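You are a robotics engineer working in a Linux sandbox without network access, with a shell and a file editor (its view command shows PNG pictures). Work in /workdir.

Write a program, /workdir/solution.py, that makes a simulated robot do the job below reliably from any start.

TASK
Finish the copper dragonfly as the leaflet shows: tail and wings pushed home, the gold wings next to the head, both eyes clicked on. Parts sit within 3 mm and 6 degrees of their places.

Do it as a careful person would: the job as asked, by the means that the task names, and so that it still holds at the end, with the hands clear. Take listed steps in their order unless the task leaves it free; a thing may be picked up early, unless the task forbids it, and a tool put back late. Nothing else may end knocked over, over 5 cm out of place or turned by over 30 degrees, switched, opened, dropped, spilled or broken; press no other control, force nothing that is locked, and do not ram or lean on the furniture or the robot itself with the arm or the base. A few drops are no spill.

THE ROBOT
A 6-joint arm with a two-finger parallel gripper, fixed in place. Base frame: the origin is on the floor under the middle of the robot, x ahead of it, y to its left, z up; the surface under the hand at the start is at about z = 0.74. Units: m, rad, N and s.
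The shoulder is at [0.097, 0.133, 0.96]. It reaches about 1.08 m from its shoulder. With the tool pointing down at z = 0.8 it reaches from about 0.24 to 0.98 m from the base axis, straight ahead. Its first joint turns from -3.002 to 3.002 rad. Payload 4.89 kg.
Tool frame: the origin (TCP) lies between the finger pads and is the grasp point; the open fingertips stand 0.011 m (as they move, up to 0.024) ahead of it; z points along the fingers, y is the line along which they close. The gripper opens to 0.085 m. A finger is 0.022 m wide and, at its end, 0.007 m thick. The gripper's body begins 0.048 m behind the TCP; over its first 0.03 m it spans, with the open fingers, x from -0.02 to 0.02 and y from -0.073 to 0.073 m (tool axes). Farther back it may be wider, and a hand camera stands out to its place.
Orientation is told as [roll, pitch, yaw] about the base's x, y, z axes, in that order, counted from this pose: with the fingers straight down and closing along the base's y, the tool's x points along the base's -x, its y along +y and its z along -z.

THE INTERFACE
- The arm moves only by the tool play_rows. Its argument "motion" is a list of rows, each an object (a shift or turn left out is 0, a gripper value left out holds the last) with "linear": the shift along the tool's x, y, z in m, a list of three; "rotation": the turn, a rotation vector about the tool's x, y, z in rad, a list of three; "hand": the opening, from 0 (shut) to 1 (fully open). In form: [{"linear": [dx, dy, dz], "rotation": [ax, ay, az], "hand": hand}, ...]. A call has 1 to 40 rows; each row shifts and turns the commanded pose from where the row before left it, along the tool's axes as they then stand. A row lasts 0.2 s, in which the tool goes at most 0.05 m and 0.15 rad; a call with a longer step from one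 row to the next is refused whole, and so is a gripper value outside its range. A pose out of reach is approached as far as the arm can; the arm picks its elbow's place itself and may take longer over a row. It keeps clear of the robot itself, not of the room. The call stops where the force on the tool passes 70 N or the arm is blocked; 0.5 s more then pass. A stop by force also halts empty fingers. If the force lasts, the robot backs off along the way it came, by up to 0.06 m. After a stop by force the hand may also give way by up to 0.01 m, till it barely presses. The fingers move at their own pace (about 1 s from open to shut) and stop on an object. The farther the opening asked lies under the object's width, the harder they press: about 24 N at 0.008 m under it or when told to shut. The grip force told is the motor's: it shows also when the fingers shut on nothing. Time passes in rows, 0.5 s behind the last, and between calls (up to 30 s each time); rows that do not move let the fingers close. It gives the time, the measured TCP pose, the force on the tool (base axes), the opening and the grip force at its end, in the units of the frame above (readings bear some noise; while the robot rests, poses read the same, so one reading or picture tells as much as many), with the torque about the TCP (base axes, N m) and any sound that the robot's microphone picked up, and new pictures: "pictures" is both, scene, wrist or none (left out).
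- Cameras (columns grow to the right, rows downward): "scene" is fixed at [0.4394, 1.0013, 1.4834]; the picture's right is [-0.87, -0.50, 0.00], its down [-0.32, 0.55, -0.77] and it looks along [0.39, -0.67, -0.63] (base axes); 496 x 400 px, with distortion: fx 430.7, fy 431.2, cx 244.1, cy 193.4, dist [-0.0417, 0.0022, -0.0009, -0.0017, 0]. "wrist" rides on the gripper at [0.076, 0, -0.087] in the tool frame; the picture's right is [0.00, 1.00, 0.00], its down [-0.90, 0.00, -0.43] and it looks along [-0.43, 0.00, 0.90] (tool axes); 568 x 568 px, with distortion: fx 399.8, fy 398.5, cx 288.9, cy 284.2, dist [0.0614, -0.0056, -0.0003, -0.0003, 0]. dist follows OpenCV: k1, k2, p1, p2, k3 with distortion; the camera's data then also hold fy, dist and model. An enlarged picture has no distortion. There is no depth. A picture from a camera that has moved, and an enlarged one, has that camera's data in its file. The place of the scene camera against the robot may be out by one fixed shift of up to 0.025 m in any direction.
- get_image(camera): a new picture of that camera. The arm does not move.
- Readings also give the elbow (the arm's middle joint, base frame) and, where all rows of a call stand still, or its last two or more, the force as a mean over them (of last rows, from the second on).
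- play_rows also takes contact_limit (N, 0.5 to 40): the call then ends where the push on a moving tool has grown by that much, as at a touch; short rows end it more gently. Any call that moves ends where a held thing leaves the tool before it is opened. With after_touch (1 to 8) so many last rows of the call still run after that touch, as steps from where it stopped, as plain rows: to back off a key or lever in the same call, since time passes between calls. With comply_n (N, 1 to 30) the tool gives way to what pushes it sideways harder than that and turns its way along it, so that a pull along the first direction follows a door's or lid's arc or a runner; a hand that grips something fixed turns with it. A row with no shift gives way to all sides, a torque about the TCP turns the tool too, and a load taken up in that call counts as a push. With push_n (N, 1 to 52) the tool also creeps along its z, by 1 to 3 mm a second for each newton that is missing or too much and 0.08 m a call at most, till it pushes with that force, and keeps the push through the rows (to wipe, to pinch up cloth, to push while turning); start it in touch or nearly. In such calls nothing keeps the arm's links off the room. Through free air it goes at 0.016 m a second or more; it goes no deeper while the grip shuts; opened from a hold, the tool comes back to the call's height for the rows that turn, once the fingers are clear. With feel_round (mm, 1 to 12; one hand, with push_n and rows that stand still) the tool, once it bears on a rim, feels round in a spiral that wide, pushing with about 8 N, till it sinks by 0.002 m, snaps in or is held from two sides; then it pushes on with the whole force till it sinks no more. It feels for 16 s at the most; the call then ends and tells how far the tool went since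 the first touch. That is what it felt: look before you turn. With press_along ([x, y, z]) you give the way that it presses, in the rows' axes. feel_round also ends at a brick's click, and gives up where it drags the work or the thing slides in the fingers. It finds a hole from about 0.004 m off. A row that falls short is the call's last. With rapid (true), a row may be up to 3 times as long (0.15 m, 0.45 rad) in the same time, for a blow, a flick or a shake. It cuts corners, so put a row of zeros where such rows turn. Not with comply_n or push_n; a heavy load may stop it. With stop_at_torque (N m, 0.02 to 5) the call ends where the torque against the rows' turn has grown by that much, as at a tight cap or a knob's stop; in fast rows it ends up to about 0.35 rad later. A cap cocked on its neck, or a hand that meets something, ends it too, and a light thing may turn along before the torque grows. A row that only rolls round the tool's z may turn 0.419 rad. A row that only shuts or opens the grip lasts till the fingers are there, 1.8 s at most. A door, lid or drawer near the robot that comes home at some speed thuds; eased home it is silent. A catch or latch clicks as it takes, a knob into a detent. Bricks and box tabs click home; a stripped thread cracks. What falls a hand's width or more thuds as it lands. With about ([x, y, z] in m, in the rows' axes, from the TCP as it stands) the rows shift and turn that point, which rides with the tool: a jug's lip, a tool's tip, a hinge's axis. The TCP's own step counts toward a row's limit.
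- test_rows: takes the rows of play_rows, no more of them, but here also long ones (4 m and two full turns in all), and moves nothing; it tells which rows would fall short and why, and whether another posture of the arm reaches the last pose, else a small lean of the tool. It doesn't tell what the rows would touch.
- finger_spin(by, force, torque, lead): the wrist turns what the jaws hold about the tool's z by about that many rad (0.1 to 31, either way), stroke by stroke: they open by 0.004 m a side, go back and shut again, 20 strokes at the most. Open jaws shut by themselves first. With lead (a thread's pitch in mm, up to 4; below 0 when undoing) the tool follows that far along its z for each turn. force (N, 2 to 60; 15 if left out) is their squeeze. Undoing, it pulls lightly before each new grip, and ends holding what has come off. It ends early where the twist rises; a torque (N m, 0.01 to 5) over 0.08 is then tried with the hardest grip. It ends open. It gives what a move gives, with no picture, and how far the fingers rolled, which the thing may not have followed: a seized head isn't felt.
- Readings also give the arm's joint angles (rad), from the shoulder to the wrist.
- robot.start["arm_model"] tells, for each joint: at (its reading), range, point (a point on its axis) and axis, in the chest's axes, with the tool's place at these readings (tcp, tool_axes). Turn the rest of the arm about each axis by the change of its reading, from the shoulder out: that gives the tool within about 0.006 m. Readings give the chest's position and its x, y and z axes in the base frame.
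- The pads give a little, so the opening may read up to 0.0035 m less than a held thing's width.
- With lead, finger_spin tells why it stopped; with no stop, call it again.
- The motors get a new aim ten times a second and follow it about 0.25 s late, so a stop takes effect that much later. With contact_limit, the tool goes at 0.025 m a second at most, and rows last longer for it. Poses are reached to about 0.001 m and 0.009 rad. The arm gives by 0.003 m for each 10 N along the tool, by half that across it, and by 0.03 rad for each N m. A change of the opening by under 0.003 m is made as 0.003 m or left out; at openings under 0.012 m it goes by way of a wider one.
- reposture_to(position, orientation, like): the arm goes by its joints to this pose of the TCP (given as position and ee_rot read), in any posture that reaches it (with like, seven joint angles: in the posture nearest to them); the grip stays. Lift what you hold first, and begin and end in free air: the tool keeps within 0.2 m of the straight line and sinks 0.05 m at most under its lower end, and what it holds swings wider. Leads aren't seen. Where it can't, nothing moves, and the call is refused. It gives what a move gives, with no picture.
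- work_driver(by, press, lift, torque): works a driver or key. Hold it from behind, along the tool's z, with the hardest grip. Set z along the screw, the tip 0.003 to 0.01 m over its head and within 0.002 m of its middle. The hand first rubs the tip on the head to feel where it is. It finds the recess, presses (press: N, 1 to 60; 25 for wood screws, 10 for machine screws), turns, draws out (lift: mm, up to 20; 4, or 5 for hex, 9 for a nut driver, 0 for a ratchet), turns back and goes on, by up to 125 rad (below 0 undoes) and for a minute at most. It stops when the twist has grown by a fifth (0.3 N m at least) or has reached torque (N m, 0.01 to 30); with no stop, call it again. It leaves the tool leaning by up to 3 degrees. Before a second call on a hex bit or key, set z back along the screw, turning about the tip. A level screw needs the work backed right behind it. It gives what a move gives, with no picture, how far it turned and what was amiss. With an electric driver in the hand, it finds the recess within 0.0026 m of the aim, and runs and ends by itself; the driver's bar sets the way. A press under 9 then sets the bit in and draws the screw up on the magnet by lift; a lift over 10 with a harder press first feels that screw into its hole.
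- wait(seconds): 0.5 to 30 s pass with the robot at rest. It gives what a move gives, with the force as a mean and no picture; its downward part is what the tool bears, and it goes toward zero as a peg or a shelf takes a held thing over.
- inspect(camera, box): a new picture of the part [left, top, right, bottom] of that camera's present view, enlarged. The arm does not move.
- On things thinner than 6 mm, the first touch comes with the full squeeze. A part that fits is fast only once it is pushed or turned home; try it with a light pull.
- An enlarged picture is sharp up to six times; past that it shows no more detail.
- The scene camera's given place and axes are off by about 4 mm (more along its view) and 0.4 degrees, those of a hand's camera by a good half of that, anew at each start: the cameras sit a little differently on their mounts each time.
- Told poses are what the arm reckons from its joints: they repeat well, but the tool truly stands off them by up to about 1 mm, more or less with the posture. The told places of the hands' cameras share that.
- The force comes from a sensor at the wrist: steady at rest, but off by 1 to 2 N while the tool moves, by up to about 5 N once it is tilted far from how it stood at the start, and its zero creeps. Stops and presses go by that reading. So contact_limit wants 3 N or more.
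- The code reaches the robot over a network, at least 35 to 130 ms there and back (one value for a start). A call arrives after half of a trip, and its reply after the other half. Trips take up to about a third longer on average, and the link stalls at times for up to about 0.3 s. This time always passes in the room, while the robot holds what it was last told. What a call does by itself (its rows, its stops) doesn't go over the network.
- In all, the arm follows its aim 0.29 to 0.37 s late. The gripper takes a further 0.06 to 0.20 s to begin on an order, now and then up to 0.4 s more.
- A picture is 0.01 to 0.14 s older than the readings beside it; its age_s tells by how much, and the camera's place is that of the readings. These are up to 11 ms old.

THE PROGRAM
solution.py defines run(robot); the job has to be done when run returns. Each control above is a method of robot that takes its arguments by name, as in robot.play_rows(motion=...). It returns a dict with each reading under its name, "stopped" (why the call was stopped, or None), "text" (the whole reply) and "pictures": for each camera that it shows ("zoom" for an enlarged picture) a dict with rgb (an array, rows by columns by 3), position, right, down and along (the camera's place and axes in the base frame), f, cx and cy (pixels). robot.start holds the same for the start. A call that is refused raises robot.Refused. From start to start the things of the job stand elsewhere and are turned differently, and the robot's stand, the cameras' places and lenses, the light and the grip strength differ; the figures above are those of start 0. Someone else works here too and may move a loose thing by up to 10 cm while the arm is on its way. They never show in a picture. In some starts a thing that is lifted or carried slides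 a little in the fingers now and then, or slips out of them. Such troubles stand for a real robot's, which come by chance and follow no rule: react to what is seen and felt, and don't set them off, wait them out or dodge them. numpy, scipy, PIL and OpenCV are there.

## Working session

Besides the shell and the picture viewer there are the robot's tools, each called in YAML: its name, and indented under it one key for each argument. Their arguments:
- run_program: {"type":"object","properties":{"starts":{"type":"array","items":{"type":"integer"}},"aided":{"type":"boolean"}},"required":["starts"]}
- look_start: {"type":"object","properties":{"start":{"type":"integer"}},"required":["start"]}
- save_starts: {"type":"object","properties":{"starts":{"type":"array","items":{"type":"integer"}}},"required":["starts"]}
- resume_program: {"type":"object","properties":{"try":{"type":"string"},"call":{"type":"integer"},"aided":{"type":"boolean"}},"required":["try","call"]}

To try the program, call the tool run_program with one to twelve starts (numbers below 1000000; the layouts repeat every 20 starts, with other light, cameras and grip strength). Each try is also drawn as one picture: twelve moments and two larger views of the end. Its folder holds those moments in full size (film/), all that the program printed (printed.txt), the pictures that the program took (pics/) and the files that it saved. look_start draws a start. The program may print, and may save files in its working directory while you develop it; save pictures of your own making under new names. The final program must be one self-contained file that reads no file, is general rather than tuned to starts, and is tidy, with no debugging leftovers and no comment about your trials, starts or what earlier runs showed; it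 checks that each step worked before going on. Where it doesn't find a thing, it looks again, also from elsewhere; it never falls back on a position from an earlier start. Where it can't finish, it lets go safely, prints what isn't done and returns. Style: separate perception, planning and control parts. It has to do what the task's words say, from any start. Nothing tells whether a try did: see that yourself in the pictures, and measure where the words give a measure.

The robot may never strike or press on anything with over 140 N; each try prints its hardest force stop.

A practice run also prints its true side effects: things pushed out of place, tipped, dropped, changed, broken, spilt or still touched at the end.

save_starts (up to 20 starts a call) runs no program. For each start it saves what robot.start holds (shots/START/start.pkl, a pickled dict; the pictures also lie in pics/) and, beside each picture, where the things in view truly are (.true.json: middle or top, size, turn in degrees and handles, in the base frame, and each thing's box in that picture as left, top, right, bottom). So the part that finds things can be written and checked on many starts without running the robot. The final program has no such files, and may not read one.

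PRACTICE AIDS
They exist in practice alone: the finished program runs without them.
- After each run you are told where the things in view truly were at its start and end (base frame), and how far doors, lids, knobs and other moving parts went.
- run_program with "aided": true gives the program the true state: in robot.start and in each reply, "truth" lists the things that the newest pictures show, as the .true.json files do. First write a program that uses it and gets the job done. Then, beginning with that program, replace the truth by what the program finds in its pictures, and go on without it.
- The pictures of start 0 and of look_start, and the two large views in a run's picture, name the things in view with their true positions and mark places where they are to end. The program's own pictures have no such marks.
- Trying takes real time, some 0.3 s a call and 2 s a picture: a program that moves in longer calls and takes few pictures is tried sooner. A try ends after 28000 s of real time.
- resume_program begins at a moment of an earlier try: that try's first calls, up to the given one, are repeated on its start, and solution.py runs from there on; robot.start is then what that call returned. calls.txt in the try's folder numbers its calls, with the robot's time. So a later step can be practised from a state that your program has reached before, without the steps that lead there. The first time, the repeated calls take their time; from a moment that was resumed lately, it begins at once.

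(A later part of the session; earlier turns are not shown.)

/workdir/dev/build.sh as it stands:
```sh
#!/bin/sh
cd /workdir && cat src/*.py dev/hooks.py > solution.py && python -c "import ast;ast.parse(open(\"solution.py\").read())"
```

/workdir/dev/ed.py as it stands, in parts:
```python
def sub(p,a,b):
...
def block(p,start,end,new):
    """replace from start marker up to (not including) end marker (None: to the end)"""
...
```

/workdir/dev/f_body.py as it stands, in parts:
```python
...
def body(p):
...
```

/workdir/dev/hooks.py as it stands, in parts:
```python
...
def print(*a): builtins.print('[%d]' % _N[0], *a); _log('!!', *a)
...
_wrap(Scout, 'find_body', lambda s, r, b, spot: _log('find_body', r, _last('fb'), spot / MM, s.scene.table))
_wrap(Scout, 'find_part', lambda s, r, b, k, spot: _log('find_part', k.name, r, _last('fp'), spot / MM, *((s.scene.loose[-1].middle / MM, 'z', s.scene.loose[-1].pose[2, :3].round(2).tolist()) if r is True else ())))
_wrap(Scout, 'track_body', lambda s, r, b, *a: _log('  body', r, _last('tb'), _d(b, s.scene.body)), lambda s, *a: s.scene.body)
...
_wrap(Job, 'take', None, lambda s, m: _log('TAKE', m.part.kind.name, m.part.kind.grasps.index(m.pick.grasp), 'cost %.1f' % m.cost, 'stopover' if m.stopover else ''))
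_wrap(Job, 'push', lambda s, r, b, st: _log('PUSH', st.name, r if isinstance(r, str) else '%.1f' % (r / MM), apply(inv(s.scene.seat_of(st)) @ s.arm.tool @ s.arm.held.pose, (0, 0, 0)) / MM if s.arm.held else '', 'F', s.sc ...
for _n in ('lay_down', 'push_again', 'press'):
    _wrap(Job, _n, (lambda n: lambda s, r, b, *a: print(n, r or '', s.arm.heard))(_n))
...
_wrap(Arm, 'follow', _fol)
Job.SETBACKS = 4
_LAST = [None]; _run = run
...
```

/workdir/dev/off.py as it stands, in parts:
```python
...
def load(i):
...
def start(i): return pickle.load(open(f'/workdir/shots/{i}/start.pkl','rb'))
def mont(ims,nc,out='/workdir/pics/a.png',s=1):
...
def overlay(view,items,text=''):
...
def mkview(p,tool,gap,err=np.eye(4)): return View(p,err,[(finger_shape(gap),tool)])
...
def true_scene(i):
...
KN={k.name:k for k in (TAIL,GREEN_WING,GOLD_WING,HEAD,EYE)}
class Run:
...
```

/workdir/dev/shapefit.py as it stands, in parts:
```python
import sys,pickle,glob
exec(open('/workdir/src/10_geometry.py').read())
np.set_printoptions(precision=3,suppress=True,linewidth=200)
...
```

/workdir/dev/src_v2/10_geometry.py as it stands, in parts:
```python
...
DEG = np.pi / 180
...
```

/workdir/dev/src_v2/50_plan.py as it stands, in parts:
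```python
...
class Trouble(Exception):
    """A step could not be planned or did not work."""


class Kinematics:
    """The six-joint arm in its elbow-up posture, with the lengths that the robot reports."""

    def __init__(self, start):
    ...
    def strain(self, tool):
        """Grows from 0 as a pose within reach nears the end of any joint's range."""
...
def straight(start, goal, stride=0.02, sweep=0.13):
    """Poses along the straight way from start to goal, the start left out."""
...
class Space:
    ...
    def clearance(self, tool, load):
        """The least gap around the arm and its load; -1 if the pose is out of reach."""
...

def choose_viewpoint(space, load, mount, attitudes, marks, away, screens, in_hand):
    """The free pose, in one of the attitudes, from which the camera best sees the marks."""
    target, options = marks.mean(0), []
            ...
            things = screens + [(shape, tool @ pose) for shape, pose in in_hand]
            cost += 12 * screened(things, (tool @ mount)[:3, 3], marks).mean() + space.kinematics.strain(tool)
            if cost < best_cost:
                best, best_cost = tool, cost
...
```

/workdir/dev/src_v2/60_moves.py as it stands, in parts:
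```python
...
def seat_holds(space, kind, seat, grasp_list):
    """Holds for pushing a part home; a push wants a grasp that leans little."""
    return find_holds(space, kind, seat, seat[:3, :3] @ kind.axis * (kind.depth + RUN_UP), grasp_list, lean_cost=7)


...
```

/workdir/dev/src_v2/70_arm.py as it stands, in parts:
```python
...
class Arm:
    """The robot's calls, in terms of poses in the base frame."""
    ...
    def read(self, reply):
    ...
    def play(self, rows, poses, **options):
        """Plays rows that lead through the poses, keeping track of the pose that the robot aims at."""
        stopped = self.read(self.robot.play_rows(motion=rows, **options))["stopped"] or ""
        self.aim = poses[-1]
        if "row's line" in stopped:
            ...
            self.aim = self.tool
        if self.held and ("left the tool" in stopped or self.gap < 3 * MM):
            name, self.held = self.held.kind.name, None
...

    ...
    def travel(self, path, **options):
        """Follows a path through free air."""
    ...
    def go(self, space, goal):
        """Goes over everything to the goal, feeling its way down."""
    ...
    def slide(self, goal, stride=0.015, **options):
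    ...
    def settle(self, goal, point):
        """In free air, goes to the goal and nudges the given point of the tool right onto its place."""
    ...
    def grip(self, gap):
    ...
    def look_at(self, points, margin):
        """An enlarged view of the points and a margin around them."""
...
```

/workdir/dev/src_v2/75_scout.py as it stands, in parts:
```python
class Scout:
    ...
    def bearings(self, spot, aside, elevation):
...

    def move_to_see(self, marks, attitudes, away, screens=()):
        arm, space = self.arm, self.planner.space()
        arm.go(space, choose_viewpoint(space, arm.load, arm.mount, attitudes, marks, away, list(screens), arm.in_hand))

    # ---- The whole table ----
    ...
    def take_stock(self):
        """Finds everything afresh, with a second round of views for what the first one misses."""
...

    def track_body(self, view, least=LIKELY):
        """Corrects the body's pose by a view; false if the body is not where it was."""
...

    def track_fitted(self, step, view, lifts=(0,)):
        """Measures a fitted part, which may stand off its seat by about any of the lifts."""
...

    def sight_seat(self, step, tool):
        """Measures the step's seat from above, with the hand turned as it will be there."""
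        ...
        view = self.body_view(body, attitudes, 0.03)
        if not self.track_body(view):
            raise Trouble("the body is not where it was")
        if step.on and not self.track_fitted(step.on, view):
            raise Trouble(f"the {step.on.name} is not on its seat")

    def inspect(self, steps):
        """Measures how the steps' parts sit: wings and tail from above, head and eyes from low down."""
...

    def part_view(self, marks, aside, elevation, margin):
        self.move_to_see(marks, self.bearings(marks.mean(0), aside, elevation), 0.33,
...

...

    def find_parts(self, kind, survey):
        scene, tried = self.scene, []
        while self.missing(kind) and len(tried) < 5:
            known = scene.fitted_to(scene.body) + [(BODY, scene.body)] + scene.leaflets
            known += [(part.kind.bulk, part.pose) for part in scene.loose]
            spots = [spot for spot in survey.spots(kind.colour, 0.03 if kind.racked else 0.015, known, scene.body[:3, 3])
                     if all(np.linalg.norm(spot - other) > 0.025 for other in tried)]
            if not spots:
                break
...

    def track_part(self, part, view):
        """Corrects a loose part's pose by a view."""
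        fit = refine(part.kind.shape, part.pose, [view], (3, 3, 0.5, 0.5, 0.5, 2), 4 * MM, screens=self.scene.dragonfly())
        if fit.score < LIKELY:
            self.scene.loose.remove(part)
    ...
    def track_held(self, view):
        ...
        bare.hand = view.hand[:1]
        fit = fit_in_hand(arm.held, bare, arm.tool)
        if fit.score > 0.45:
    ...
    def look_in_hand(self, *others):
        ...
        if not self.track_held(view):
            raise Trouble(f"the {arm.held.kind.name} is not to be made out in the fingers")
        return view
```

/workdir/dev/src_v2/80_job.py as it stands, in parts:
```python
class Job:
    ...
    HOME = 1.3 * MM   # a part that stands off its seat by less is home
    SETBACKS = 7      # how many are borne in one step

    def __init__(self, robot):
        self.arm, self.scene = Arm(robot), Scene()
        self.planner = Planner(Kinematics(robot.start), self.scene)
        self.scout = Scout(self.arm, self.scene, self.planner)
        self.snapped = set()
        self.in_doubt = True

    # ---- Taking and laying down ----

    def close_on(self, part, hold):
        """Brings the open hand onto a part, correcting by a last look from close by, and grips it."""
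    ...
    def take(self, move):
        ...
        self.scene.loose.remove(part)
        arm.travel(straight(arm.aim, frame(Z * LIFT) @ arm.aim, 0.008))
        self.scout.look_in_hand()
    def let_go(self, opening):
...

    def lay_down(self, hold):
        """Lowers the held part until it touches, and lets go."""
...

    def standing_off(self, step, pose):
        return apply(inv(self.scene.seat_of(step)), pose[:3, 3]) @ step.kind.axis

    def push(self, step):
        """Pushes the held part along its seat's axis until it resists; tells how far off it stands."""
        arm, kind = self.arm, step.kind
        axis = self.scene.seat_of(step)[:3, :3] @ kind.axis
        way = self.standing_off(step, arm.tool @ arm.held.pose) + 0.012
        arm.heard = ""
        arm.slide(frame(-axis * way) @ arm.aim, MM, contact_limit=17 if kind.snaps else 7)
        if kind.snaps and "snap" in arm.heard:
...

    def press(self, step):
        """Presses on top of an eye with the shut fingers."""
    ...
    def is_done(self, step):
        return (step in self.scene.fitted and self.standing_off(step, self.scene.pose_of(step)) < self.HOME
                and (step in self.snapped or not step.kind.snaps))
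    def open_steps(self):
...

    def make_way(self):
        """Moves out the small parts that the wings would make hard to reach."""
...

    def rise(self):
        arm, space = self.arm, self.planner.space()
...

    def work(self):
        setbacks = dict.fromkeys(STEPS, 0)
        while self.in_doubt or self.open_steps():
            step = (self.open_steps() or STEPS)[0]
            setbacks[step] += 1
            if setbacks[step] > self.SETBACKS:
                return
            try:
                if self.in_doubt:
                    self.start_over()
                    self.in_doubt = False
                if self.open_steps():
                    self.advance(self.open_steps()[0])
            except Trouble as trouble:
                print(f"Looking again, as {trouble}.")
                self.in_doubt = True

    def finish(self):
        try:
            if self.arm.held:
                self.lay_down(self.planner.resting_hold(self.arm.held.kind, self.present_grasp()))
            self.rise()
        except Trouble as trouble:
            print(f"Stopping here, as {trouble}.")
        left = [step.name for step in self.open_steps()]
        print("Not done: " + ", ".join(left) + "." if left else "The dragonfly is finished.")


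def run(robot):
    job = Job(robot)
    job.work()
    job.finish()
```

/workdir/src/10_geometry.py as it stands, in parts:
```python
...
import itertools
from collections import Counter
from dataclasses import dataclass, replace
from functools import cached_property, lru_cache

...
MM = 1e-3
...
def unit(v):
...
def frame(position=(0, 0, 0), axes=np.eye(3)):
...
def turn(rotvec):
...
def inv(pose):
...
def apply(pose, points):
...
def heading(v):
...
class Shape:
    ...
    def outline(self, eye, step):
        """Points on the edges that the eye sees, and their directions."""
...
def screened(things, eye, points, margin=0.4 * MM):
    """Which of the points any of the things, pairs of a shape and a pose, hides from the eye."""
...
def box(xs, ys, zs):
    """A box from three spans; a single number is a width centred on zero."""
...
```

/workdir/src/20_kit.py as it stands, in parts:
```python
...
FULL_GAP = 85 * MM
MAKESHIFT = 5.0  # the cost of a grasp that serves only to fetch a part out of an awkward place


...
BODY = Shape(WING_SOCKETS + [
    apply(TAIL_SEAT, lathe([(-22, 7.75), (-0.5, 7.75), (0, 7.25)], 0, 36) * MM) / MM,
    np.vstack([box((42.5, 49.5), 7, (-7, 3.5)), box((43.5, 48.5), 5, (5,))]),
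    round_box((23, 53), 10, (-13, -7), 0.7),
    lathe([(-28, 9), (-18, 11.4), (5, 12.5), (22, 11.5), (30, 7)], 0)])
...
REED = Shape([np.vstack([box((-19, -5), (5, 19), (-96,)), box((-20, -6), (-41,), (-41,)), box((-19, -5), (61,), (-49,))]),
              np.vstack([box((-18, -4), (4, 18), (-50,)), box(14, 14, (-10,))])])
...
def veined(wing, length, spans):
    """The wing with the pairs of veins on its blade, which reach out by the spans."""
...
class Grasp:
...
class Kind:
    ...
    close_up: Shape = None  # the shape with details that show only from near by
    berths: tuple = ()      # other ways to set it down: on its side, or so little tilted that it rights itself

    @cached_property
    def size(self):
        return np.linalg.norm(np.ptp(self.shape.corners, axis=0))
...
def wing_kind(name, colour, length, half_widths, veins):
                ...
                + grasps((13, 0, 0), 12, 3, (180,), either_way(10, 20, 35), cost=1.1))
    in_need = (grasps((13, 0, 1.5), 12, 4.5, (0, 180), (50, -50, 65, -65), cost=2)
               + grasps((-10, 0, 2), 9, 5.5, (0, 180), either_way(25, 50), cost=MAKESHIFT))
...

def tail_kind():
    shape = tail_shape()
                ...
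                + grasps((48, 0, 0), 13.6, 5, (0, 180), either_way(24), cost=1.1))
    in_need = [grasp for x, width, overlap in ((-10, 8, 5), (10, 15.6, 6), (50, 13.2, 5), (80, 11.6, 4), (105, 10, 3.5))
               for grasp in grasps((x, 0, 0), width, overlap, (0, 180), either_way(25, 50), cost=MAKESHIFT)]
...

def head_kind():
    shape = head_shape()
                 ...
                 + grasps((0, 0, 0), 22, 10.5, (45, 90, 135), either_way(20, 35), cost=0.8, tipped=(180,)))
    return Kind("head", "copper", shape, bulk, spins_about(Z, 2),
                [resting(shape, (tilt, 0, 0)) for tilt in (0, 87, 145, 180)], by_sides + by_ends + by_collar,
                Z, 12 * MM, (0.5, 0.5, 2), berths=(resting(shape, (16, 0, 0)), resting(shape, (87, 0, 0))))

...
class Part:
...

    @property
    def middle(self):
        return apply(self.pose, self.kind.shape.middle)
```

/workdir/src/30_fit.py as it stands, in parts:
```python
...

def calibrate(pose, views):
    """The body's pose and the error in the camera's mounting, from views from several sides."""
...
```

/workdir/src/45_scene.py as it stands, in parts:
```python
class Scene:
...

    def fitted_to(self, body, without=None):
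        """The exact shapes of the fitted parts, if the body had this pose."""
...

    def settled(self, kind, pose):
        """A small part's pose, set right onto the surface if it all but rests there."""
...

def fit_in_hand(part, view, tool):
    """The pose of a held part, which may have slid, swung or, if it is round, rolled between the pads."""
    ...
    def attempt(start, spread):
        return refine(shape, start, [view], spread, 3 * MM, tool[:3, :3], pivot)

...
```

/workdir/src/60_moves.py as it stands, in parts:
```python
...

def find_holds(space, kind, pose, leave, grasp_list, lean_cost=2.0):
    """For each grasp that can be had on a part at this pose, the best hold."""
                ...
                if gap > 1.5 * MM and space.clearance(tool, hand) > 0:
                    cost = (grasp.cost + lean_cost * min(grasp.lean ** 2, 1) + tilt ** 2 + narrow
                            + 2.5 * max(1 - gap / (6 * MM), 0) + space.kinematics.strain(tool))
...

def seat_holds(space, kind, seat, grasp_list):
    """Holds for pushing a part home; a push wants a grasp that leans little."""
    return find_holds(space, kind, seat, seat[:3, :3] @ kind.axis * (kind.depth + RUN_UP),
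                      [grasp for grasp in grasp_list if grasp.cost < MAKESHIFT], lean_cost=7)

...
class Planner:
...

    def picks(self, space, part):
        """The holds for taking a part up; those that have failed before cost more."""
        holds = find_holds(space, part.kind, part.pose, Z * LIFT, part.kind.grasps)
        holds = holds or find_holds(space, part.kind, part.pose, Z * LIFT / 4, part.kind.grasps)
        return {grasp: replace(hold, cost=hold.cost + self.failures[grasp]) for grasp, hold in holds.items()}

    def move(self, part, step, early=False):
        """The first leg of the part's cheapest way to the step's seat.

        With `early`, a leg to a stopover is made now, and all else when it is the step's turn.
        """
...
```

```bash
cd /workdir && cat > /tmp/e.py <<'E'
exec(open('dev/ed.py').read())
P='src/50_plan.py'
sub(P,'''    """A step could not be planned or did not work."""
''','''    """A step could not be planned or did not work."""


class Misheld(Trouble):
    """A part sits in the fingers in a way that is of no use."""
''')
sub(P,'''def choose_viewpoint(space, load, mount, attitudes, marks, away, screens, in_hand):
    """The free pose, in one of the attitudes, from which the camera best sees the marks."""''','''def choose_viewpoint(space, load, mount, attitudes, marks, away, screens, in_hand, earlier):
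    """The free pose, in one of the attitudes, that best shows the marks from a side unlike the earlier views'."""''')
sub(P,'''            cost += 12 * screened(things, (tool @ mount)[:3, 3], marks).mean() + space.kinematics.strain(tool)
''','''            eye = (tool @ mount)[:3, 3]
            cost += 12 * screened(things, eye, marks).mean() + space.kinematics.strain(tool)
            for view in earlier:
                cost += 10 * max(0.5 - np.linalg.norm(unit(eye - target) - unit(view.camera[:3, 3] - target)), 0)
''')
C='src/45_scene.py'
sub(C,'''    def fitted_to(self''','''    def standing_off(self, step, pose):
        """How far a part at this pose is from home, along the seat's axis."""
        return apply(inv(self.seat_of(step)), pose[:3, 3]) @ step.kind.axis

    def engaged(self, step, pose):
        """Whether a part at this pose is in line with the step's seat and at least half way home."""
        aside = np.cross(apply(inv(self.seat_of(step)) @ pose, step.kind.lead), step.kind.axis)
        return -3 * MM < self.standing_off(step, pose) < step.kind.depth / 2 and np.linalg.norm(aside) < 3 * MM

    def fitted_to(self''')
sub(C,'''    def settled(self''','''    def enter(self, part):
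        """Notes a part that was found, on a seat or loose; false if it is known already."""
        if any(np.linalg.norm(part.middle - apply(pose, shape.middle)) < 0.01 for shape, pose in
               self.fitted_to(self.body) + [(other.kind.shape, other.pose) for other in self.loose]
               if shape is part.kind.shape):
            return False
        for step in STEPS:
            if step.kind is part.kind and self.engaged(step, part.pose):
                self.fitted[step] = inv(self.body) @ self.seat_of(step)
                return True
        self.loose.append(part)
        return True

    def settled(self''')
sub(C,'def fit_in_hand(part, view, tool):','def fit_in_hand(part, view, tool, screens):')
sub(C,'3 * MM, tool[:3, :3], pivot)','3 * MM, tool[:3, :3], pivot, screens)')
sub('src/20_kit.py','''    @cached_property
    def size(self):''','''    @property
    def lead(self):
        """The point that meets the seat first."""
        return -self.axis * self.depth * self.racked

    @cached_property
    def size(self):''')
A='src/70_arm.py'
sub(A,'''        stopped = self.read(self.robot.play_rows(motion=rows, **options))["stopped"] or ""
''','''        gap = self.gap
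        stopped = self.read(self.robot.play_rows(motion=rows, **options))["stopped"] or ""
''')
sub(A,'or self.gap < 3 * MM):','or self.gap < min(3 * MM, gap - 3 * MM)):')
S='src/75_scout.py'
sub(S,'''    def move_to_see(self, marks, attitudes, away, screens=()):
        arm, space = self.arm, self.planner.space()
        arm.go(space, choose_viewpoint(space, arm.load, arm.mount, attitudes, marks, away, list(screens), arm.in_hand))
''','''    def move_to_see(self, marks, attitudes, away, screens=(), earlier=()):
        arm, space = self.arm, self.planner.space()
        arm.go(space, choose_viewpoint(space, arm.load, arm.mount, attitudes, marks, away,
                                       list(screens), arm.in_hand, earlier))
''')
block(S,'    def track_body(','    def track_fitted(','''    def track_body(self, view):
        scene = self.scene
        fit = track(BODY, scene.body, view, (3, 3, 0.3, 0.02, 0.02, 2), scene.fitted_to(scene.body))
        if fit.score < LIKELY:
            raise Trouble("the body is not where it was")
        scene.body = fit.pose

''')
sub(S,'''        if not self.track_body(view):
            raise Trouble("the body is not where it was")
        if step.on''','''        self.track_body(view)
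        if step.on''')
sub(S,'''                if not self.track_body(view):
                    raise Trouble("the body is not where it was")
''','''                self.track_body(view)
''')
block(S,'    def part_view(','    def find_parts(','''    def part_view(self, marks, aside, elevation, margin, earlier=()):
        self.move_to_see(marks, self.bearings(marks.mean(0), aside, elevation), 0.33,
                         self.scene.dragonfly() + self.scene.leaflets, earlier)
        return self.arm.look_at(marks, margin)

    def find_part(self, kind, spot):
        """Looks near the spot for a part of this kind, at rest or else leaning, and enters it in the scene."""
        scene, views = self.scene, []

        def look(centre, aside, elevation):
            marks = centre + box(1, 1, (0,)) * max(kind.size / 3, 0.03)
            views.append(self.part_view(marks, aside, elevation, kind.size * 0.45 + 0.015, views))
            return Survey(views, scene.table, self.table_colour)

        def judged(fit):
            return fit if survey.confirms(Part(kind, fit.pose)) else Fit(fit.pose, 0.0)

        look(spot, 0, 1.35)
        survey = look(spot, 0.8, 0.95)
        fit = judged(recognise(kind, views, scene.attitudes(kind, spot), spot, scene.dragonfly()))
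        cloud = survey.cloud(kind, spot, scene.coloured()) if fit.score < SURE else []
        if len(cloud) > 100:
            survey = look(cloud.mean(0), -0.8, 1.0)
            cloud = survey.cloud(kind, cloud.mean(0), scene.coloured())
            for order in (views[::-1], views):
                if len(cloud) > 100 and fit.score < SURE:
                    leaning = recognise(kind, order, tumbled(kind, cloud), cloud.mean(0), scene.dragonfly())
                    fit = best_of([fit, judged(leaning)])
        return fit.score > FOUND and scene.enter(Part(kind, scene.settled(kind, fit.pose)))

''')
sub(S,'''            known = scene.fitted_to(scene.body) + [(BODY, scene.body)] + scene.leaflets
            known += [(part.kind.bulk, part.pose) for part in scene.loose]
            spots = [spot for spot in survey.spots(kind.colour, 0.03 if kind.racked else 0.015, known, scene.body[:3, 3])
                     if all(np.linalg.norm(spot - other) > 0.025 for other in tried)]
''','''            spots = survey.spots(kind.colour, 0.03 if kind.racked else 0.015, scene.coloured(), scene.body[:3, 3])
            spots = [spot for spot in spots if all(np.linalg.norm(spot - other) > 0.025 for other in tried)]
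''')
sub(S,'''        fit = refine(part.kind.shape, part.pose, [view], (3, 3, 0.5, 0.5, 0.5, 2), 4 * MM, screens=self.scene.dragonfly())
''','''        fit = track(part.kind.shape, part.pose, view, (3, 3, 0.5, 0.5, 0.5, 2), self.scene.dragonfly())
''')
sub(S,'fit_in_hand(arm.held, bare, arm.tool)','fit_in_hand(arm.held, bare, arm.tool, [(BODY, self.scene.body)])')
sub(S,'raise Trouble(f"the {arm.held.kind.name} is not to be made out','raise Misheld(f"the {arm.held.kind.name} is not to be made out')
sub('src/30_fit.py','''def calibrate(pose, views):''','''def track(shape, pose, view, spread, screens):
    """A known thing's pose, corrected by a view if enough of the thing shows in it."""
    if len(view.outline(shape, pose, screens)[0]) < 40:
        return Fit(pose, 1.0)
    return refine(shape, pose, [view], spread, 4 * MM, screens=screens)


def calibrate(pose, views):''')

J='src/80_job.py'
sub(J,'SETBACKS = 7      # how many are borne in one step','ATTEMPTS = 14     # how many are made at one step')
sub(J,'''        self.arm, self.scene = Arm(robot), Scene()
''','''        self.arm, self.scene, self.troubles = Arm(robot), Scene(), (Trouble, robot.Refused)
''')
sub(J,'straight(arm.aim, frame(Z * LIFT) @ arm.aim, 0.008))','straight(arm.aim, frame(move.pick.leave) @ arm.aim, 0.005), contact_limit=8)')
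block(J,'    def lay_down(','    def press(','''    def lower(self, hold):
        """Lowers the held part until it touches, lets go, and sees how it has come to lie."""
        arm, kind = self.arm, self.arm.held.kind
        if not arm.slide(frame(-Z * 0.03) @ hold.pose @ inv(arm.held.pose), MM, contact_limit=3):
            raise Trouble(f"there is no table under the {kind.name}")
        self.let_go(max(hold.opening, 0.045))
        if not self.scout.find_part(kind, apply(hold.pose, kind.shape.middle)):
            raise Trouble(f"the {kind.name} did not stay where it was laid")

    def lay_down(self, hold):
        """Sets the held part down as planned, allowing for how it really sits in the fingers."""
        arm, space = self.arm, self.planner.space()
        above = frame(Z * LIFT) @ hold.pose @ inv(arm.held.pose)
        if space.clearance(above, arm.load) <= 0:
            raise Misheld(f"the {arm.held.kind.name} has turned in the fingers")
        arm.go(space, above)
        self.scout.look_in_hand()
        arm.travel(straight(arm.aim, frame(Z * 0.008) @ hold.pose @ inv(arm.held.pose), 0.005), contact_limit=5)
        self.lower(hold)

    def put_aside(self):
        """Sets the held part down in the open, however it may hang in the fingers."""
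        arm = self.arm
        hold = self.planner.resting_hold(arm.held.kind, self.present_grasp())
        arm.go(self.planner.space(), frame(Z * 0.8 * arm.held.kind.size) @ hold.tool)
        self.lower(hold)

    # ---- Fitting ----

    def present_grasp(self):
        return Grasp(inv(self.arm.held.pose), round(self.arm.gap, 3))

    def seat_hold(self, step):
        grasp = self.present_grasp()
        holds = seat_holds(self.planner.space(step), step.kind, self.scene.seat_of(step), [grasp])
        if not holds:
            raise Misheld(f"the {step.name} can't be fitted as it sits in the fingers")
        return holds[grasp]

    def push(self, step):
        """Pushes the held part along its seat's axis until it resists; true if it has gone in."""
        arm, scene, kind = self.arm, self.scene, step.kind
        axis = scene.seat_of(step)[:3, :3] @ kind.axis
        way = scene.standing_off(step, arm.tool @ arm.held.pose) + 0.012
        arm.heard = ""
        arm.slide(frame(-axis * way) @ arm.aim, MM, contact_limit=17 if kind.snaps else 7)
        if kind.snaps and "snap" in arm.heard:
            self.snapped.add(step)
            return True
        if kind.snaps or abs(scene.standing_off(step, arm.tool @ arm.held.pose)) > self.HOME:
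            self.scout.look_in_hand()
        return scene.engaged(step, arm.tool @ arm.held.pose)

    def insert(self, step):
        """Brings the held part to its seat and pushes it home."""
        arm, scene, scout, kind = self.arm, self.scene, self.scout, step.kind
        self.snapped.discard(step)
        scout.sight_seat(step, self.seat_hold(step).tool)
        scout.look_in_hand()
        hold = self.seat_hold(step)
        symmetry = inv(scene.seat_of(step)) @ hold.pose

        def before_seat(gap, aside=(0, 0)):
            shift = kind.axis * (kind.depth + gap) + (aside[0] * Y + aside[1] * np.cross(kind.axis, Y)) * MM
            return scene.seat_of(step) @ symmetry @ frame(shift) @ inv(arm.held.pose)

        arm.go(self.planner.space(), before_seat(RUN_UP))
        for aside in ((0, 0), (0, 1.5), (0, -1.5), (1.5, 0), (-1.5, 0)):
            arm.travel(straight(arm.aim, before_seat(8 * MM), 0.005), contact_limit=6)
            scout.track_body(scout.look_in_hand(apply(scene.body, BODY.centres)))
            arm.settle(before_seat(4 * MM, aside), apply(arm.held.pose, kind.lead))
            lined_up, gone_in = arm.aim, False
            try:
                gone_in = self.push(step)
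            finally:
                if not gone_in:
                    arm.slide(lined_up, 0.005, contact_limit=12)
            if gone_in:
                scene.fitted[step] = inv(scene.body) @ scene.seat_of(step)
                return self.let_go(hold.opening)
        raise Misheld(f"the {step.name} does not go in")

    def push_again(self, step):
        """Takes hold of a part that stands off its seat and pushes it on."""
        part, space = Part(step.kind, self.scene.pose_of(step)), self.planner.space(step)
        holds = find_holds(space, part.kind, part.pose, np.zeros(3), part.kind.grasps)
        if not holds:
            raise Trouble(f"the {step.name} is out of the fingers' reach")
        hold = min(holds.values(), key=lambda hold: hold.cost)
        self.close_on(part, hold)
        try:
            self.push(step)
        finally:
            self.let_go(hold.opening)

''')
sub(J,'self.standing_off(step, self.scene.pose_of(step))','self.scene.standing_off(step, self.scene.pose_of(step))')
block(J,'    def make_way(','    def rise(','''    def carry(self, move, step=None):
        """Makes one leg of a part's way; a grasp that goes amiss is less welcome next time."""
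        try:
            self.take(move)
            if move.stopover:
                self.lay_down(move.stopover)
            else:
                self.insert(step)
        except Trouble:
            self.planner.failures[move.pick.grasp] += 1
            raise

    def make_way(self):
        """Moves out the small parts that the wings would make hard to reach."""
        for kind in (HEAD, EYE):
            for _ in range(4):
                move = next((move for move in self.planner.moves(kind, early=True) if move.stopover), None)
                if move is None:
                    break
                self.carry(move)

    def advance(self, step):
        if step in self.scene.fitted:
            (self.press if step.kind.snaps else self.push_again)(step)
        elif self.arm.held:
            self.insert(step)
        else:
            moves = self.planner.moves(step.kind)
            if not moves or moves[0].pick is None:
                raise Trouble(f"the {step.name} is {'out of reach' if moves else 'not to be seen'}")
            self.carry(moves[0], step)
        if step in self.scene.fitted:
            last = step is STEPS[-1] or not self.open_steps()
            self.scout.inspect([other for other in STEPS if other in self.scene.fitted
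                                and (last or other.kind.axis @ step.kind.axis > 0)])

    def start_over(self):
        """Finds out anew how everything stands."""
        arm = self.arm
        self.rise()
        if arm.held and isinstance(self.doubt, Misheld):
            self.put_aside()
        if not arm.held:
            arm.grip(FULL_GAP)
        self.scout.take_stock()
        self.scout.inspect([step for step in STEPS if step in self.scene.fitted])
        due = [step.kind for step in self.open_steps()[:1] if step not in self.scene.fitted]
        if arm.held and arm.held.kind not in due:
            self.put_aside()
        if not arm.held and any(step.kind.racked for step in self.open_steps()):
            self.make_way()

''')
sub(J,'self.in_doubt = True\n\n    # ---- Taking','self.doubt = Trouble("nothing is known yet")  # why the scene can\'t be trusted, or None\n\n    # ---- Taking')
block(J,'    def work(','def run(','''    def work(self):
        attempts = Counter()
        while self.doubt or self.open_steps():
            step = (self.open_steps() or [None])[0]
            attempts[step] += 1
            if attempts[step] > self.ATTEMPTS:
                return
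            try:
                if self.doubt:
                    self.start_over()
                    self.doubt = None
                if self.open_steps():
                    self.advance(self.open_steps()[0])
            except self.troubles as trouble:
                print(f"Looking again, as {trouble}.")
                self.doubt = trouble

    def lower_here(self):
        """Lets go of the held part on whatever is under it."""
        self.arm.slide(frame(-Z * (self.arm.aim[2, 3] - self.scene.table)) @ self.arm.aim, 2 * MM, contact_limit=3)
        self.let_go(self.arm.gap + 0.015)

    def finish(self):
        """Frees the hand, takes it clear and tells what is left to do."""
        for way_to_let_go in (self.put_aside, self.lower_here):
            if self.arm.held:
                with suppress(*self.troubles):
                    way_to_let_go()
        with suppress(*self.troubles):
            self.rise()
        left = [step.name for step in self.open_steps()]
        print("Not done: " + ", ".join(left) + "." if left else "The dragonfly is finished.")


''')
sub('src/10_geometry.py','from collections import Counter\n','from collections import Counter\nfrom contextlib import suppress\n')
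H='dev/hooks.py'
sub(H,'Job.SETBACKS = 4','Job.ATTEMPTS = 7')
sub(H,"r if isinstance(r, str) else '%.1f' % (r / MM)","r")
sub(H,"for _n in ('lay_down',","for _n in ('put_aside', 'lay_down',")
sub(H,"if r is True else ())))","if r and r != 'TROUBLE' and s.scene.loose else ())))")
E
python /tmp/e.py; cat > /tmp/v.py <<'E'
exec(open('/workdir/dev/off.py').read())
from collections import defaultdict
o=defaultdict(list)
for f in sorted(glob.glob('runs/020_start*')):
    r=Run(f[5:]); ks=sorted(r.V); tc=Survey([r.view(q) for q in ks[:6]],0.74).table_colour
    for t,n,vs,p0,p,s in r.F:
        if t=='fp' and s>0.72:
            k=KN[n]; S=Survey([r.view(q) for q in vs],.74,tc)
            o[n].append(max((m[k.colour]&op)[v.covered([(k.shape,p)],0)].mean() for v,m,op in zip(S.views,S.masks,S.open)))
for n in o: print(n,np.sort(o[n]))
E
export OMP_NUM_THREADS=1; (python /tmp/v.py > /tmp/a.txt; python dev/t6.py 1 3 5 7 9 11 13 15 >> /tmp/a.txt) & python dev/t6.py 0 2 4 6 8 10 12 14 16 17 18 19 > /tmp/b.txt; wait; cat /tmp/a.txt /tmp/b.txt
```

```text
tail [0.78 0.79 0.79 0.79 0.79 0.79 0.8  0.8  0.8  0.81 0.81 0.81 0.82 0.82 0.82]
green wing [0.77 0.77 0.77 0.78 0.78 0.78 0.78 0.79 0.79 0.79 0.79 0.79 0.79 0.79 0.79 0.79 0.79 0.8  0.8  0.8  0.8  0.8  0.81 0.81 0.81 0.81 0.82]
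gold wing [0.84 0.85 0.85 0.87 0.87 0.87 0.87 0.87 0.88 0.88 0.88 0.89 0.89 0.89 0.91 0.91 0.91 0.91 0.92 0.92 0.92 0.93 0.93 0.93 0.94]
head [0.75 0.83 0.87 0.87 0.88 0.88 0.88 0.89 0.89 0.89 0.89 0.89 0.89 0.89 0.89 0.89 0.89 0.89 0.89 0.89 0.89 0.9  0.9  0.92 0.95 0.95 0.95]
eye [0.88 0.89 0.89 0.89 0.89 0.89 0.9  0.9  0.9  0.9  0.9  0.9  0.9  0.9  0.9  0.9  0.9  0.9  0.91 0.91 0.91 0.91 0.91 0.91 0.91 0.91 0.91 0.91 0.92 0.93]
1 early head 35/9.1>(0.72 0.12) | ta 0/0.1 | gr 0/0.7 | gr 0/0.7 | go 0/1.0 | go 0/0.7 | he 21/0.3 | ey 0/0.0 | ey 0/0.0 45s
3 ta 0/0.5 | gr 0/0.7 | gr 0/0.7 | go 5/1.3 | go 0/0.7 | he 21/0.2 | ey 0/0.0 | ey 4/1.9 28s
5 ta 0/0.5 | gr 0/0.7 | gr 0/0.8 | go 0/0.7 | go 5/1.3 | he 21/0.2 | ey 3/0.5 | ey 0/0.0 27s
7 ta 0/0.1 | gr 0/0.7 | gr 0/0.7 | go 8/1.5 | go 0/0.7 | he 22/1.0 | ey 0/0.0 | ey 4/1.9 24s
9 ta 0/0.8 | gr 0/0.7 | gr 0/0.7 | go 5/1.4 | go 0/0.7 | he 14/5.2 | ey 3/1.6 | ey 0/0.0 39s
11 ta 0/0.4 | gr 0/0.7 | gr 0/0.7 | go 0/0.7 | go 8/1.6 | he NONE | ey 3/0.5 | ey 3/0.5 25s
13 early head 0/3.2>(0.56 -0.32) | ta 0/0.3 | gr 0/0.7 | gr 0/0.7 | go 5/1.3 | go 0/0.7 | he 21/0.2 | ey 3/0.5 | ey 4/1.9 37s
15 early head 45/13.5>(0.76 -0.44) | ta 0/0.9 | gr 1/0.9 | gr 0/0.7 | go 8/1.5 | go 0/0.7 | he 27/4.6 | ey 3/1.2 | ey 1/0.5 70s
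0 early head 21/3.4>(0.72 -0.28) | early eye 3/3.3>(0.72 -0.18) | ta 0/0.2 | gr 8/1.5 | gr 0/0.7 | go 0/1.0 | go 0/0.7 | he 21/0.2 | ey 0/0.0 | ey 4/1.9 37s
2 early head 28/7.1>(0.70 -0.22) | ta 0/0.3 | gr 0/0.7 | gr 0/0.7 | go 0/0.7 | go 5/1.3 | he 21/0.2 | ey 1/0.5 | ey 3/0.7 51s
4 ta 0/0.4 | gr 0/0.8 | gr 0/0.8 | go 0/0.7 | go 0/0.7 | he 21/0.2 | ey 0/0.0 | ey 0/0.0 31s
6 early head 21/3.4>(0.66 -0.30) | ta 0/0.4 | gr 0/0.7 | gr 0/1.1 | go 0/0.7 | go 5/1.3 | he 21/0.2 | ey 4/1.9 | ey 0/0.0 35s
8 early head 21/3.4>(0.66 -0.30) | ta 0/0.9 | gr 0/0.7 | gr 0/0.7 | go 0/0.7 | go 0/0.7 | he 21/0.2 | ey 3/0.5 | ey 0/0.0 37s
10 ta 0/0.5 | gr 0/0.7 | gr 8/1.5 | go 0/0.7 | go 5/1.3 | he 21/0.2 | ey 4/1.9 | ey 0/0.0 27s
12 early head 0/3.2>(0.60 -0.24) | ta 0/0.3 | gr 0/0.9 | gr 0/0.7 | go 0/0.9 | go 8/1.5 | he 21/0.2 | ey 3/0.5 | ey 1/0.5 37s
14 early eye 1/3.3>(0.64 -0.34) | ta 0/0.1 | gr 0/0.7 | gr 5/1.3 | go 0/0.7 | go 0/0.7 | he 15/7.8 | ey 0/0.0 | ey 0/0.0 46s
16 ta 0/0.4 | gr 0/0.7 | gr 0/0.7 | go 9/2.1 | go 0/0.7 | he 21/0.2 | ey 0/0.0 | ey 3/0.5 27s
17 ta 0/0.5 | gr 0/0.7 | gr 0/0.7 | go 0/0.7 | go 0/0.7 | he 43/5.0 | ey 0/0.0 | ey 0/0.0 56s
18 ta 0/0.9 | gr 2/1.5 | gr 3/1.8 | go 2/1.5 | go 0/0.7 | he 38/4.0 | ey 0/0.0 | ey 1/0.5 39s
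19 early head 1/8.4>(0.68 -0.28) | ta 0/0.1 | gr 3/1.8 | gr 9/2.1 | go 3/2.1 | go 2/1.5 | he 14/5.1 | ey 1/0.5 | ey 3/0.5 30s
```

```bash
cd /workdir && cat > /tmp/e.py <<'E'
exec(open('dev/ed.py').read())
K='src/20_kit.py'
sub(K,'''MAKESHIFT = 5.0  # the cost of a grasp that serves only to fetch a part out of an awkward place
''','')
sub(K,'''    berths: tuple = ()  ''','''    makeshifts: tuple = ()  # grasps that serve only to fetch it out of an awkward place
    berths: tuple = ()  ''')
block(K,'    in_need = (grasps((13','def tail_kind','''    flat = (grasps((13, 0, 1.5), 12, 4.5, (0, 180), (50, -50, 65, -65))
            + grasps((-10, 0, 2), 9, 5.5, (0, 180), either_way(25, 50), cost=3))
    on_edge = [replace(grasp, tool=turn(X * np.pi / 2) @ grasp.tool)
               for x, width, overlap, cost in ((13, 9, 4, 1), (length / 2, 2, -4, 3), (length - 25, 2, 0, 4))
               for grasp in grasps((x, 0, 0), width, overlap, (0, 180), (0,), cost, either_way(25))]
    return Kind(name, colour, shape, bulk, spins_about(X, 2), [resting(shape, (0, 1, 0))], by_block, X, 20 * MM,
                (0.5, 2, 0.7), racked=True, close_up=veined(shape, length, veins), makeshifts=(*flat, *on_edge))


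''')
block(K,'    in_need = [grasp for','def head_kind','''    anywhere = tuple(grasp for x, width, overlap in ((-10, 8, 5), (10, 15.6, 6), (50, 13, 5), (80, 11.6, 4), (105, 10, 3.5))
                     for grasp in grasps((x, 0, 0), width, overlap, (0, 180), either_way(25, 50), abs(x - 45) / 30))
    return Kind("tail", "copper", shape, bulk, spins_about(X, 24), [resting(shape, (0, 1.6, 0))],
                by_beads, X, 20 * MM, (0.1, 1.5, 0.7), racked=True, makeshifts=anywhere)


''')
M='src/60_moves.py'
sub(M,'''    return find_holds(space, kind, seat, seat[:3, :3] @ kind.axis * (kind.depth + RUN_UP),
                      [grasp for grasp in grasp_list if grasp.cost < MAKESHIFT], lean_cost=7)''','''    return find_holds(space, kind, seat, seat[:3, :3] @ kind.axis * (kind.depth + RUN_UP), grasp_list, lean_cost=7)''')
block(M,'    def picks(','    def move(','''    def picks(self, space, part):
        """The holds for taking a part up; those that have failed before cost more."""
        kind = part.kind
        holds = find_holds(space, kind, part.pose, Z * LIFT, kind.grasps)
        for lift in (LIFT, LIFT / 4):
            if all(self.failures[grasp] for grasp in holds):
                holds = find_holds(space, kind, part.pose, Z * lift, [*kind.grasps, *kind.makeshifts]) | holds
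        return {grasp: replace(hold, cost=hold.cost + self.failures[grasp]) for grasp, hold in holds.items()}

''')
E
python /tmp/e.py; python --version; cat > /tmp/v.py <<'E'
exec(open('/workdir/dev/off.py').read())
for i in (11,9,14,19):
    sc=true_scene(i); pl=Planner(Kinematics(start(i)),sc)
    part=next(p for p in sc.loose if p.kind is HEAD); sp=pl.space(part,HEAD_STEP)
    f=lambda H:{HEAD.grasps.index(g):round(float(h.cost),1) for g,h in H.items()}
    print(i,sc.body[:3,3],heading(sc.body[:3,0])/DEG,'head',part.middle,heading(part.pose[:3,0])/DEG,apply(inv(sc.body),part.middle)/MM)
    print(' seats',f(seat_holds(sp,HEAD,sc.seat_of(HEAD_STEP),HEAD.grasps)))
    print(' picks',f(pl.picks(sp,part)),'early',f(pl.picks(pl.space(part),part)))
    print([apply(inv(b[1]),part.middle)/MM for b in sc.boards+sc.leaflets],pl.free_spots(part))
E
python /tmp/v.py
```

```text
Python 3.13.15
11 [0.65 0.11 0.88] 155.00000000000003 head [0.86 0.41 0.75] 108.0 [ -61.06 -351.76 -125.5 ]
 seats {11: 3.0, 12: 3.0, 13: 4.1, 14: 3.0, 15: 4.1, 21: 0.1, 22: 0.6, 23: 2.3, 24: 4.8, 25: 8.3, 26: 0.6, 27: 2.3, 28: 4.8, 29: 8.2, 35: 9.4, 36: 8.2, 37: 4.8, 38: 2.8, 40: 8.9, 41: 8.2, 42: 4.8, 43: 2.8}
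 picks {} early {}
[array([ 50.69, 132.9 ,  14.5 ]), array([-398.75,  316.14,   14.5 ]), array([-81.79, -67.84,  14.5 ])] [array([ 0.62, -0.38,  0.74]), array([ 0.72, -0.34,  0.74]), array([ 0.82, -0.3 ,  0.74])]
9 [0.84 0.14 0.88] 112.00000000000001 head [0.9  0.33 0.75] 63.0 [ 149.05 -124.93 -125.5 ]
 seats {11: 3.0, 12: 3.0, 13: 4.4, 14: 3.0, 15: 4.1, 21: 0.1, 22: 0.6, 23: 2.3, 24: 4.8, 25: 8.9, 26: 0.6, 27: 2.3, 28: 4.8, 29: 8.9, 36: 8.7, 37: 4.8, 38: 2.8, 41: 8.7, 42: 4.8, 43: 2.8}
 picks {1: 1.8, 6: 1.8, 11: 2.7, 12: 2.2, 13: 2.5, 14: 2.2} early {1: 1.8, 2: 1.9, 6: 1.8, 11: 2.7, 12: 2.2, 13: 2.5, 14: 2.2}
[array([110.79,  58.34,  14.5 ]), array([-454.03,  -10.14,   14.5 ]), array([ -95.82, -131.78,   14.5 ])] [array([ 0.72, -0.32,  0.74]), array([ 0.78, -0.4 ,  0.74]), array([0.72, 0.6 , 0.74])]
14 [0.78 0.14 0.88] -76.0 head [0.75 0.31 0.75] 42.0 [-177.3    16.38 -125.5 ]
 seats {11: 3.0, 12: 3.0, 13: 4.1, 14: 3.0, 15: 4.1, 21: 0.1, 22: 0.6, 23: 2.3, 24: 4.8, 25: 8.2, 26: 0.6, 27: 2.3, 28: 4.8, 29: 8.2, 30: 10.0, 35: 9.0, 36: 8.2, 37: 4.8, 38: 2.8, 40: 9.0, 41: 8.2, 42: 4.8, 43: 2.8}
 picks {15: 3.7} early {12: 2.6, 13: 3.6, 14: 2.6, 15: 3.6}
[array([105.96,  40.57,  14.5 ]), array([-383.1 ,  196.86,   14.5 ]), array([-180.52, -175.55,   14.5 ])] [array([ 0.64, -0.34,  0.74]), array([ 0.74, -0.32,  0.74]), array([0.66, 0.24, 0.74])]
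19 [0.95 0.17 0.88] -76.0 head [0.92 0.33 0.75] 95.0 [-158.87    7.66 -125.5 ]
 seats {12: 3.6, 13: 4.7, 14: 3.0, 15: 4.1}
 picks {27: 0.9, 43: 1.2} early {1: 0.1, 12: 2.2, 13: 2.9, 26: 0.3, 27: 0.9, 43: 1.2}
[array([-425.66,   56.82,   14.5 ]), array([ -3.6 , 224.24,  14.5 ]), array([-133.14, -133.78,   14.5 ])] [array([ 0.68, -0.28,  0.74]), array([ 0.64, -0.38,  0.74]), array([0.7 , 0.12, 0.74])]
```

```bash
cd /workdir && cat > /tmp/v.py <<'E'
exec(open('/workdir/dev/off.py').read())
ims=[]
for i in (11,9,14,6):
    sc=true_scene(i); part=next(p for p in sc.loose if p.kind is HEAD); T,log=load(i)
    best=None
    for tag,p,t,g in log:
        v=mkview(p,t,g)
        if v.shows(part.middle[None])[0] and (best is None or v.pixel_size(part.middle)<best.pixel_size(part.middle)): best=v
    ims.append(cv2.resize(overlay(best,sc.boards),(400,400),interpolation=cv2.INTER_AREA))
mont(ims,4)
E
python /tmp/v.py; grep -A3 "find_part head\|TAKE head" runs/020_start6/log.txt | grep head
```

```text
[49] find_part head True s=0.92 n=[264, 241] x7 [810.2 287.7 755. ] [796.7 292.6 773.2] z [0.0, -0.0, 1.0]
[208] TAKE head 10 cost 2.8 
[210]   part head  s=0.91 n=[354] x1 [ 0.  -0.   0.7] [-0.1  0.2 -0. ]
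[214]   part head  s=0.92 n=[356] x1 [-0.7  0.1  0.3] [ 0.1  0.  -0.1]
```

View /workdir/pics/a.png

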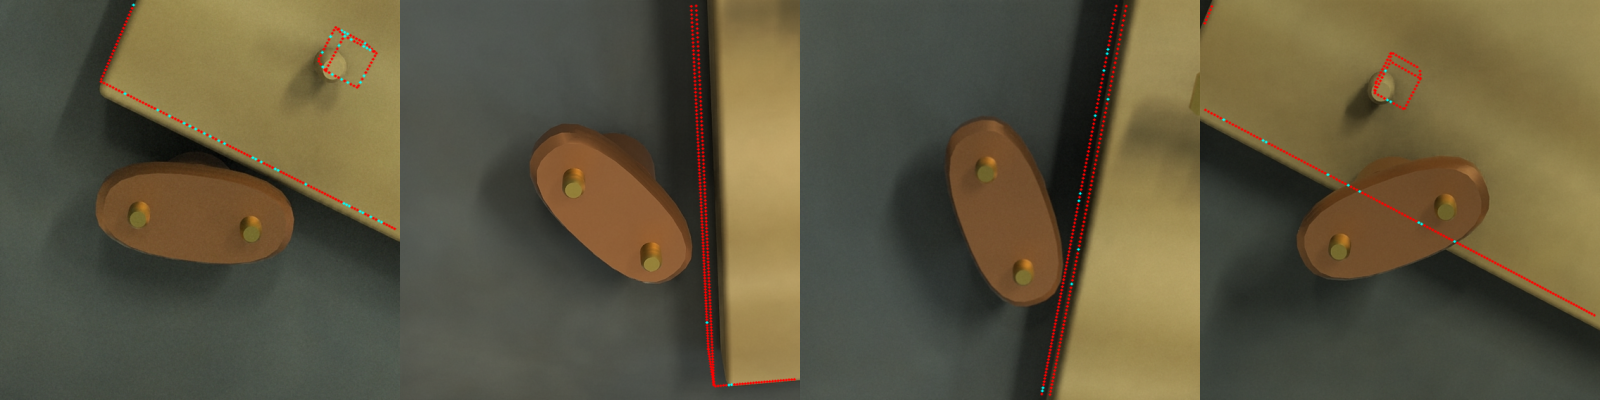

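```bash
cd /workdir && cat > /tmp/e.py <<'E'
exec(open('dev/ed.py').read())
K='src/20_kit.py'
sub(K,'''    return Kind("head", "copper", shape, bulk, spins_about(Z, 2),
                [resting(shape, (tilt, 0, 0)) for tilt in (0, 87, 145, 180)], by_sides + by_ends + by_collar,
                Z, 12 * MM, (0.5, 0.5, 2), berths=(resting(shape, (16, 0, 0)), resting(shape, (87, 0, 0))))''','''    by_top = (grasps((0, 0, 26), 32.2, 2.2, (90,), (0,), cost=3, tipped=either_way(10))
              + grasps((0, 0, 21), 23, 2.5, (0,), either_way(12, 24), cost=3.5))
    return Kind("head", "copper", shape, bulk, spins_about(Z, 2),
                [resting(shape, (tilt, 0, 0)) for tilt in (0, 87, 145, 180)], by_sides + by_ends + by_collar + by_top,
                Z, 12 * MM, (0.5, 0.5, 2), berths=(resting(shape, (16, 0, 0)), resting(shape, (87, 0, 0))))''')
M='src/60_moves.py'
sub(M,'''    """Holds for pushing a part home; a push wants a grasp that leans little."""
    return find_holds(space, kind, seat, seat[:3, :3] @ kind.axis * (kind.depth + RUN_UP), grasp_list, lean_cost=7)''','''    """Holds for pushing a part home; a push wants a firm grasp that leans little."""
    holds = find_holds(space, kind, seat, seat[:3, :3] @ kind.axis * (kind.depth + RUN_UP), grasp_list)
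    return {grasp: replace(hold, cost=hold.cost + grasp.cost ** 2 + 5 * min(grasp.lean ** 2, 1))
            for grasp, hold in holds.items()}''')
sub(M,'grasp_list, lean_cost=2.0):','grasp_list):')
sub(M,'lean_cost * min(','2 * min(')
E
python /tmp/e.py; export OMP_NUM_THREADS=1; (python dev/t6.py 11 9 > /tmp/a.txt; timeout 400 python dev/t7.py 5 0 20 >> /tmp/a.txt) & (python dev/t6.py 14 19 > /tmp/b.txt;  timeout 200 python dev/t7.py 67 0 16 >> /tmp/b.txt; timeout 200 python dev/t7.py 01234 0 20 >> /tmp/b.txt); wait; cat /tmp/a.txt /tmp/b.txt
```

```text
11 early head 92/9.2>(0.62 -0.38) | ta 0/0.4 | gr 0/0.7 | gr 0/0.7 | go 0/0.7 | go 8/1.7 | he 21/0.2 | ey 3/0.5 | ey 3/0.5 31s
9 early head 1/5.2>(0.72 -0.32) | ta 0/0.8 | gr 0/0.7 | gr 0/0.7 | go 5/1.5 | go 0/0.7 | he 21/0.2 | ey 3/1.6 | ey 0/0.0 34s
0 L17 head r2 h0 [ 128. -118.] 32/12.6> 27/4.5 43s
1 L9 head r2 h44 [14. -4.] NONE picks 0 seats 28 1s
2 L16 head r1 h0 [126. -32.] 39/12.1> 26/4.1 42s
3 L16 head r0 h0 [153.  28.] 21/0.2 1s
4 L14 head r3 h0 [-103.   64.] 80/30.0> 45/12.2> 26/4.1 91s
5 L13 head r3 h44 [ 24. -48.] NONE picks 0 seats 24 1s
6 L8 head r2 h0 [-78. 128.] 83/30.0> 32/12.2> 26/4.1 104s
7 L18 head r1 h0 [261.  23.] 25/8.3> 21/0.3 22s
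8 L14 head r1 h44 [ 42. -42.] 48/16.4> 27/4.5 40s
9 L8 head r3 h0 [-51. 155.] 34/13.5> 26/4.1 34s
14 early head 12/7.9>(0.64 -0.34) | early eye 1/3.3>(0.80 -0.30) | ta 0/0.1 | gr 0/0.7 | gr 5/1.4 | go 0/0.7 | go 0/0.7 | he 21/0.2 | ey 0/0.0 | ey 0/0.0 40s
19 early head 1/12.4>(0.68 -0.28) | ta 0/0.1 | gr 3/1.8 | gr 9/2.2 | go 3/2.1 | go 2/1.5 | he 14/9.1 | ey 1/0.5 | ey 3/0.5 30s
0 L17 right eye r1 h0 [212. -73.] 22/7.7> 0/0.3 10s
1 L9 right eye r1 h44 [10.  6.] NONE picks 0 seats 9 2s
2 L16 left eye r1 h0 [-119. -148.] 11/9.2> 0/0.3 11s
3 L16 left eye r0 h0 [-106.  -96.] 1/0.5 1s
4 L14 right eye r0 h0 [-94. -70.] 3/0.5 1s
5 L13 right eye r0 h44 [52. 23.] 6/5.9 2s
6 L8 right eye r1 h0 [-308.   -2.] 19/8.0> 0/0.3 9s
7 L18 right eye r0 h44 [44. 39.] 7/9.2> 1/0.5 2s
8 L14 left eye r0 h44 [ 45. -32.] 5/5.8 2s
9 L8 right eye r1 h0 [-295.   18.] 19/8.2> 0/0.3 10s
10 L15 right eye r0 h0 [ 94. 196.] 1/0.5 1s
11 L2 left eye r0 h0 [ 28. -91.] NONE picks 0 seats 13 2s
12 L12 left eye r0 h0 [73. 22.] NONE picks 0 seats 13 2s
13 L17 right eye r1 h0 [279. -91.] 19/7.7> 0/0.3 9s
14 L3 right eye r0 h0 [-163.  -69.] 0/0.0 1s
15 L18 right eye r1 h0 [75. 90.] 19/8.0> 3/0.5 8s
0 L17 left gold wing r0 h18 [ 255. -189.] 14/3.6 1s
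1 L9 right green wing r0 h18 [-232.  139.] 14/5.1 2s
2 L16 left green wing r0 h18 [ 17. 188.] 11/4.4 2sTraceback (most recent call last):
  File "/workdir/dev/t7.py", line 25, in <module>
    m=pl.move(part,st); o.append(d(m))
                                 ~^^^
  File "/workdir/dev/t7.py", line 5, in d
    return '%d/%.1f%s'%(m.part.kind.grasps.index(m.pick.grasp),m.cost,'>' if m.stopover else '')
                        ~~~~~~~~~~~~~~~~~~~~~~~~^^^^^^^^^^^^^^
ValueError: Grasp(tool=array([[ 1.  , -0.  , -0.  ,  0.01],
       [-0.  , -1.  ,  0.  , -0.  ],
       [-0.  ,  0.  , -1.  ,  0.02],
       [ 0.  ,  0.  ,  0.  ,  1.  ]]), width=0.0156, cost=1.1666666666666667, lean=np.float64(0.0)) is not in list
```

```bash
cd /workdir && sed -i 's/m.part.kind.grasps.index/[*m.part.kind.grasps, *m.part.kind.makeshifts].index/' dev/hooks.py dev/t6.py dev/t7.py && sh dev/build.sh && python -c "import solution" && rm -f log.txt
```

```text
(no output)
```

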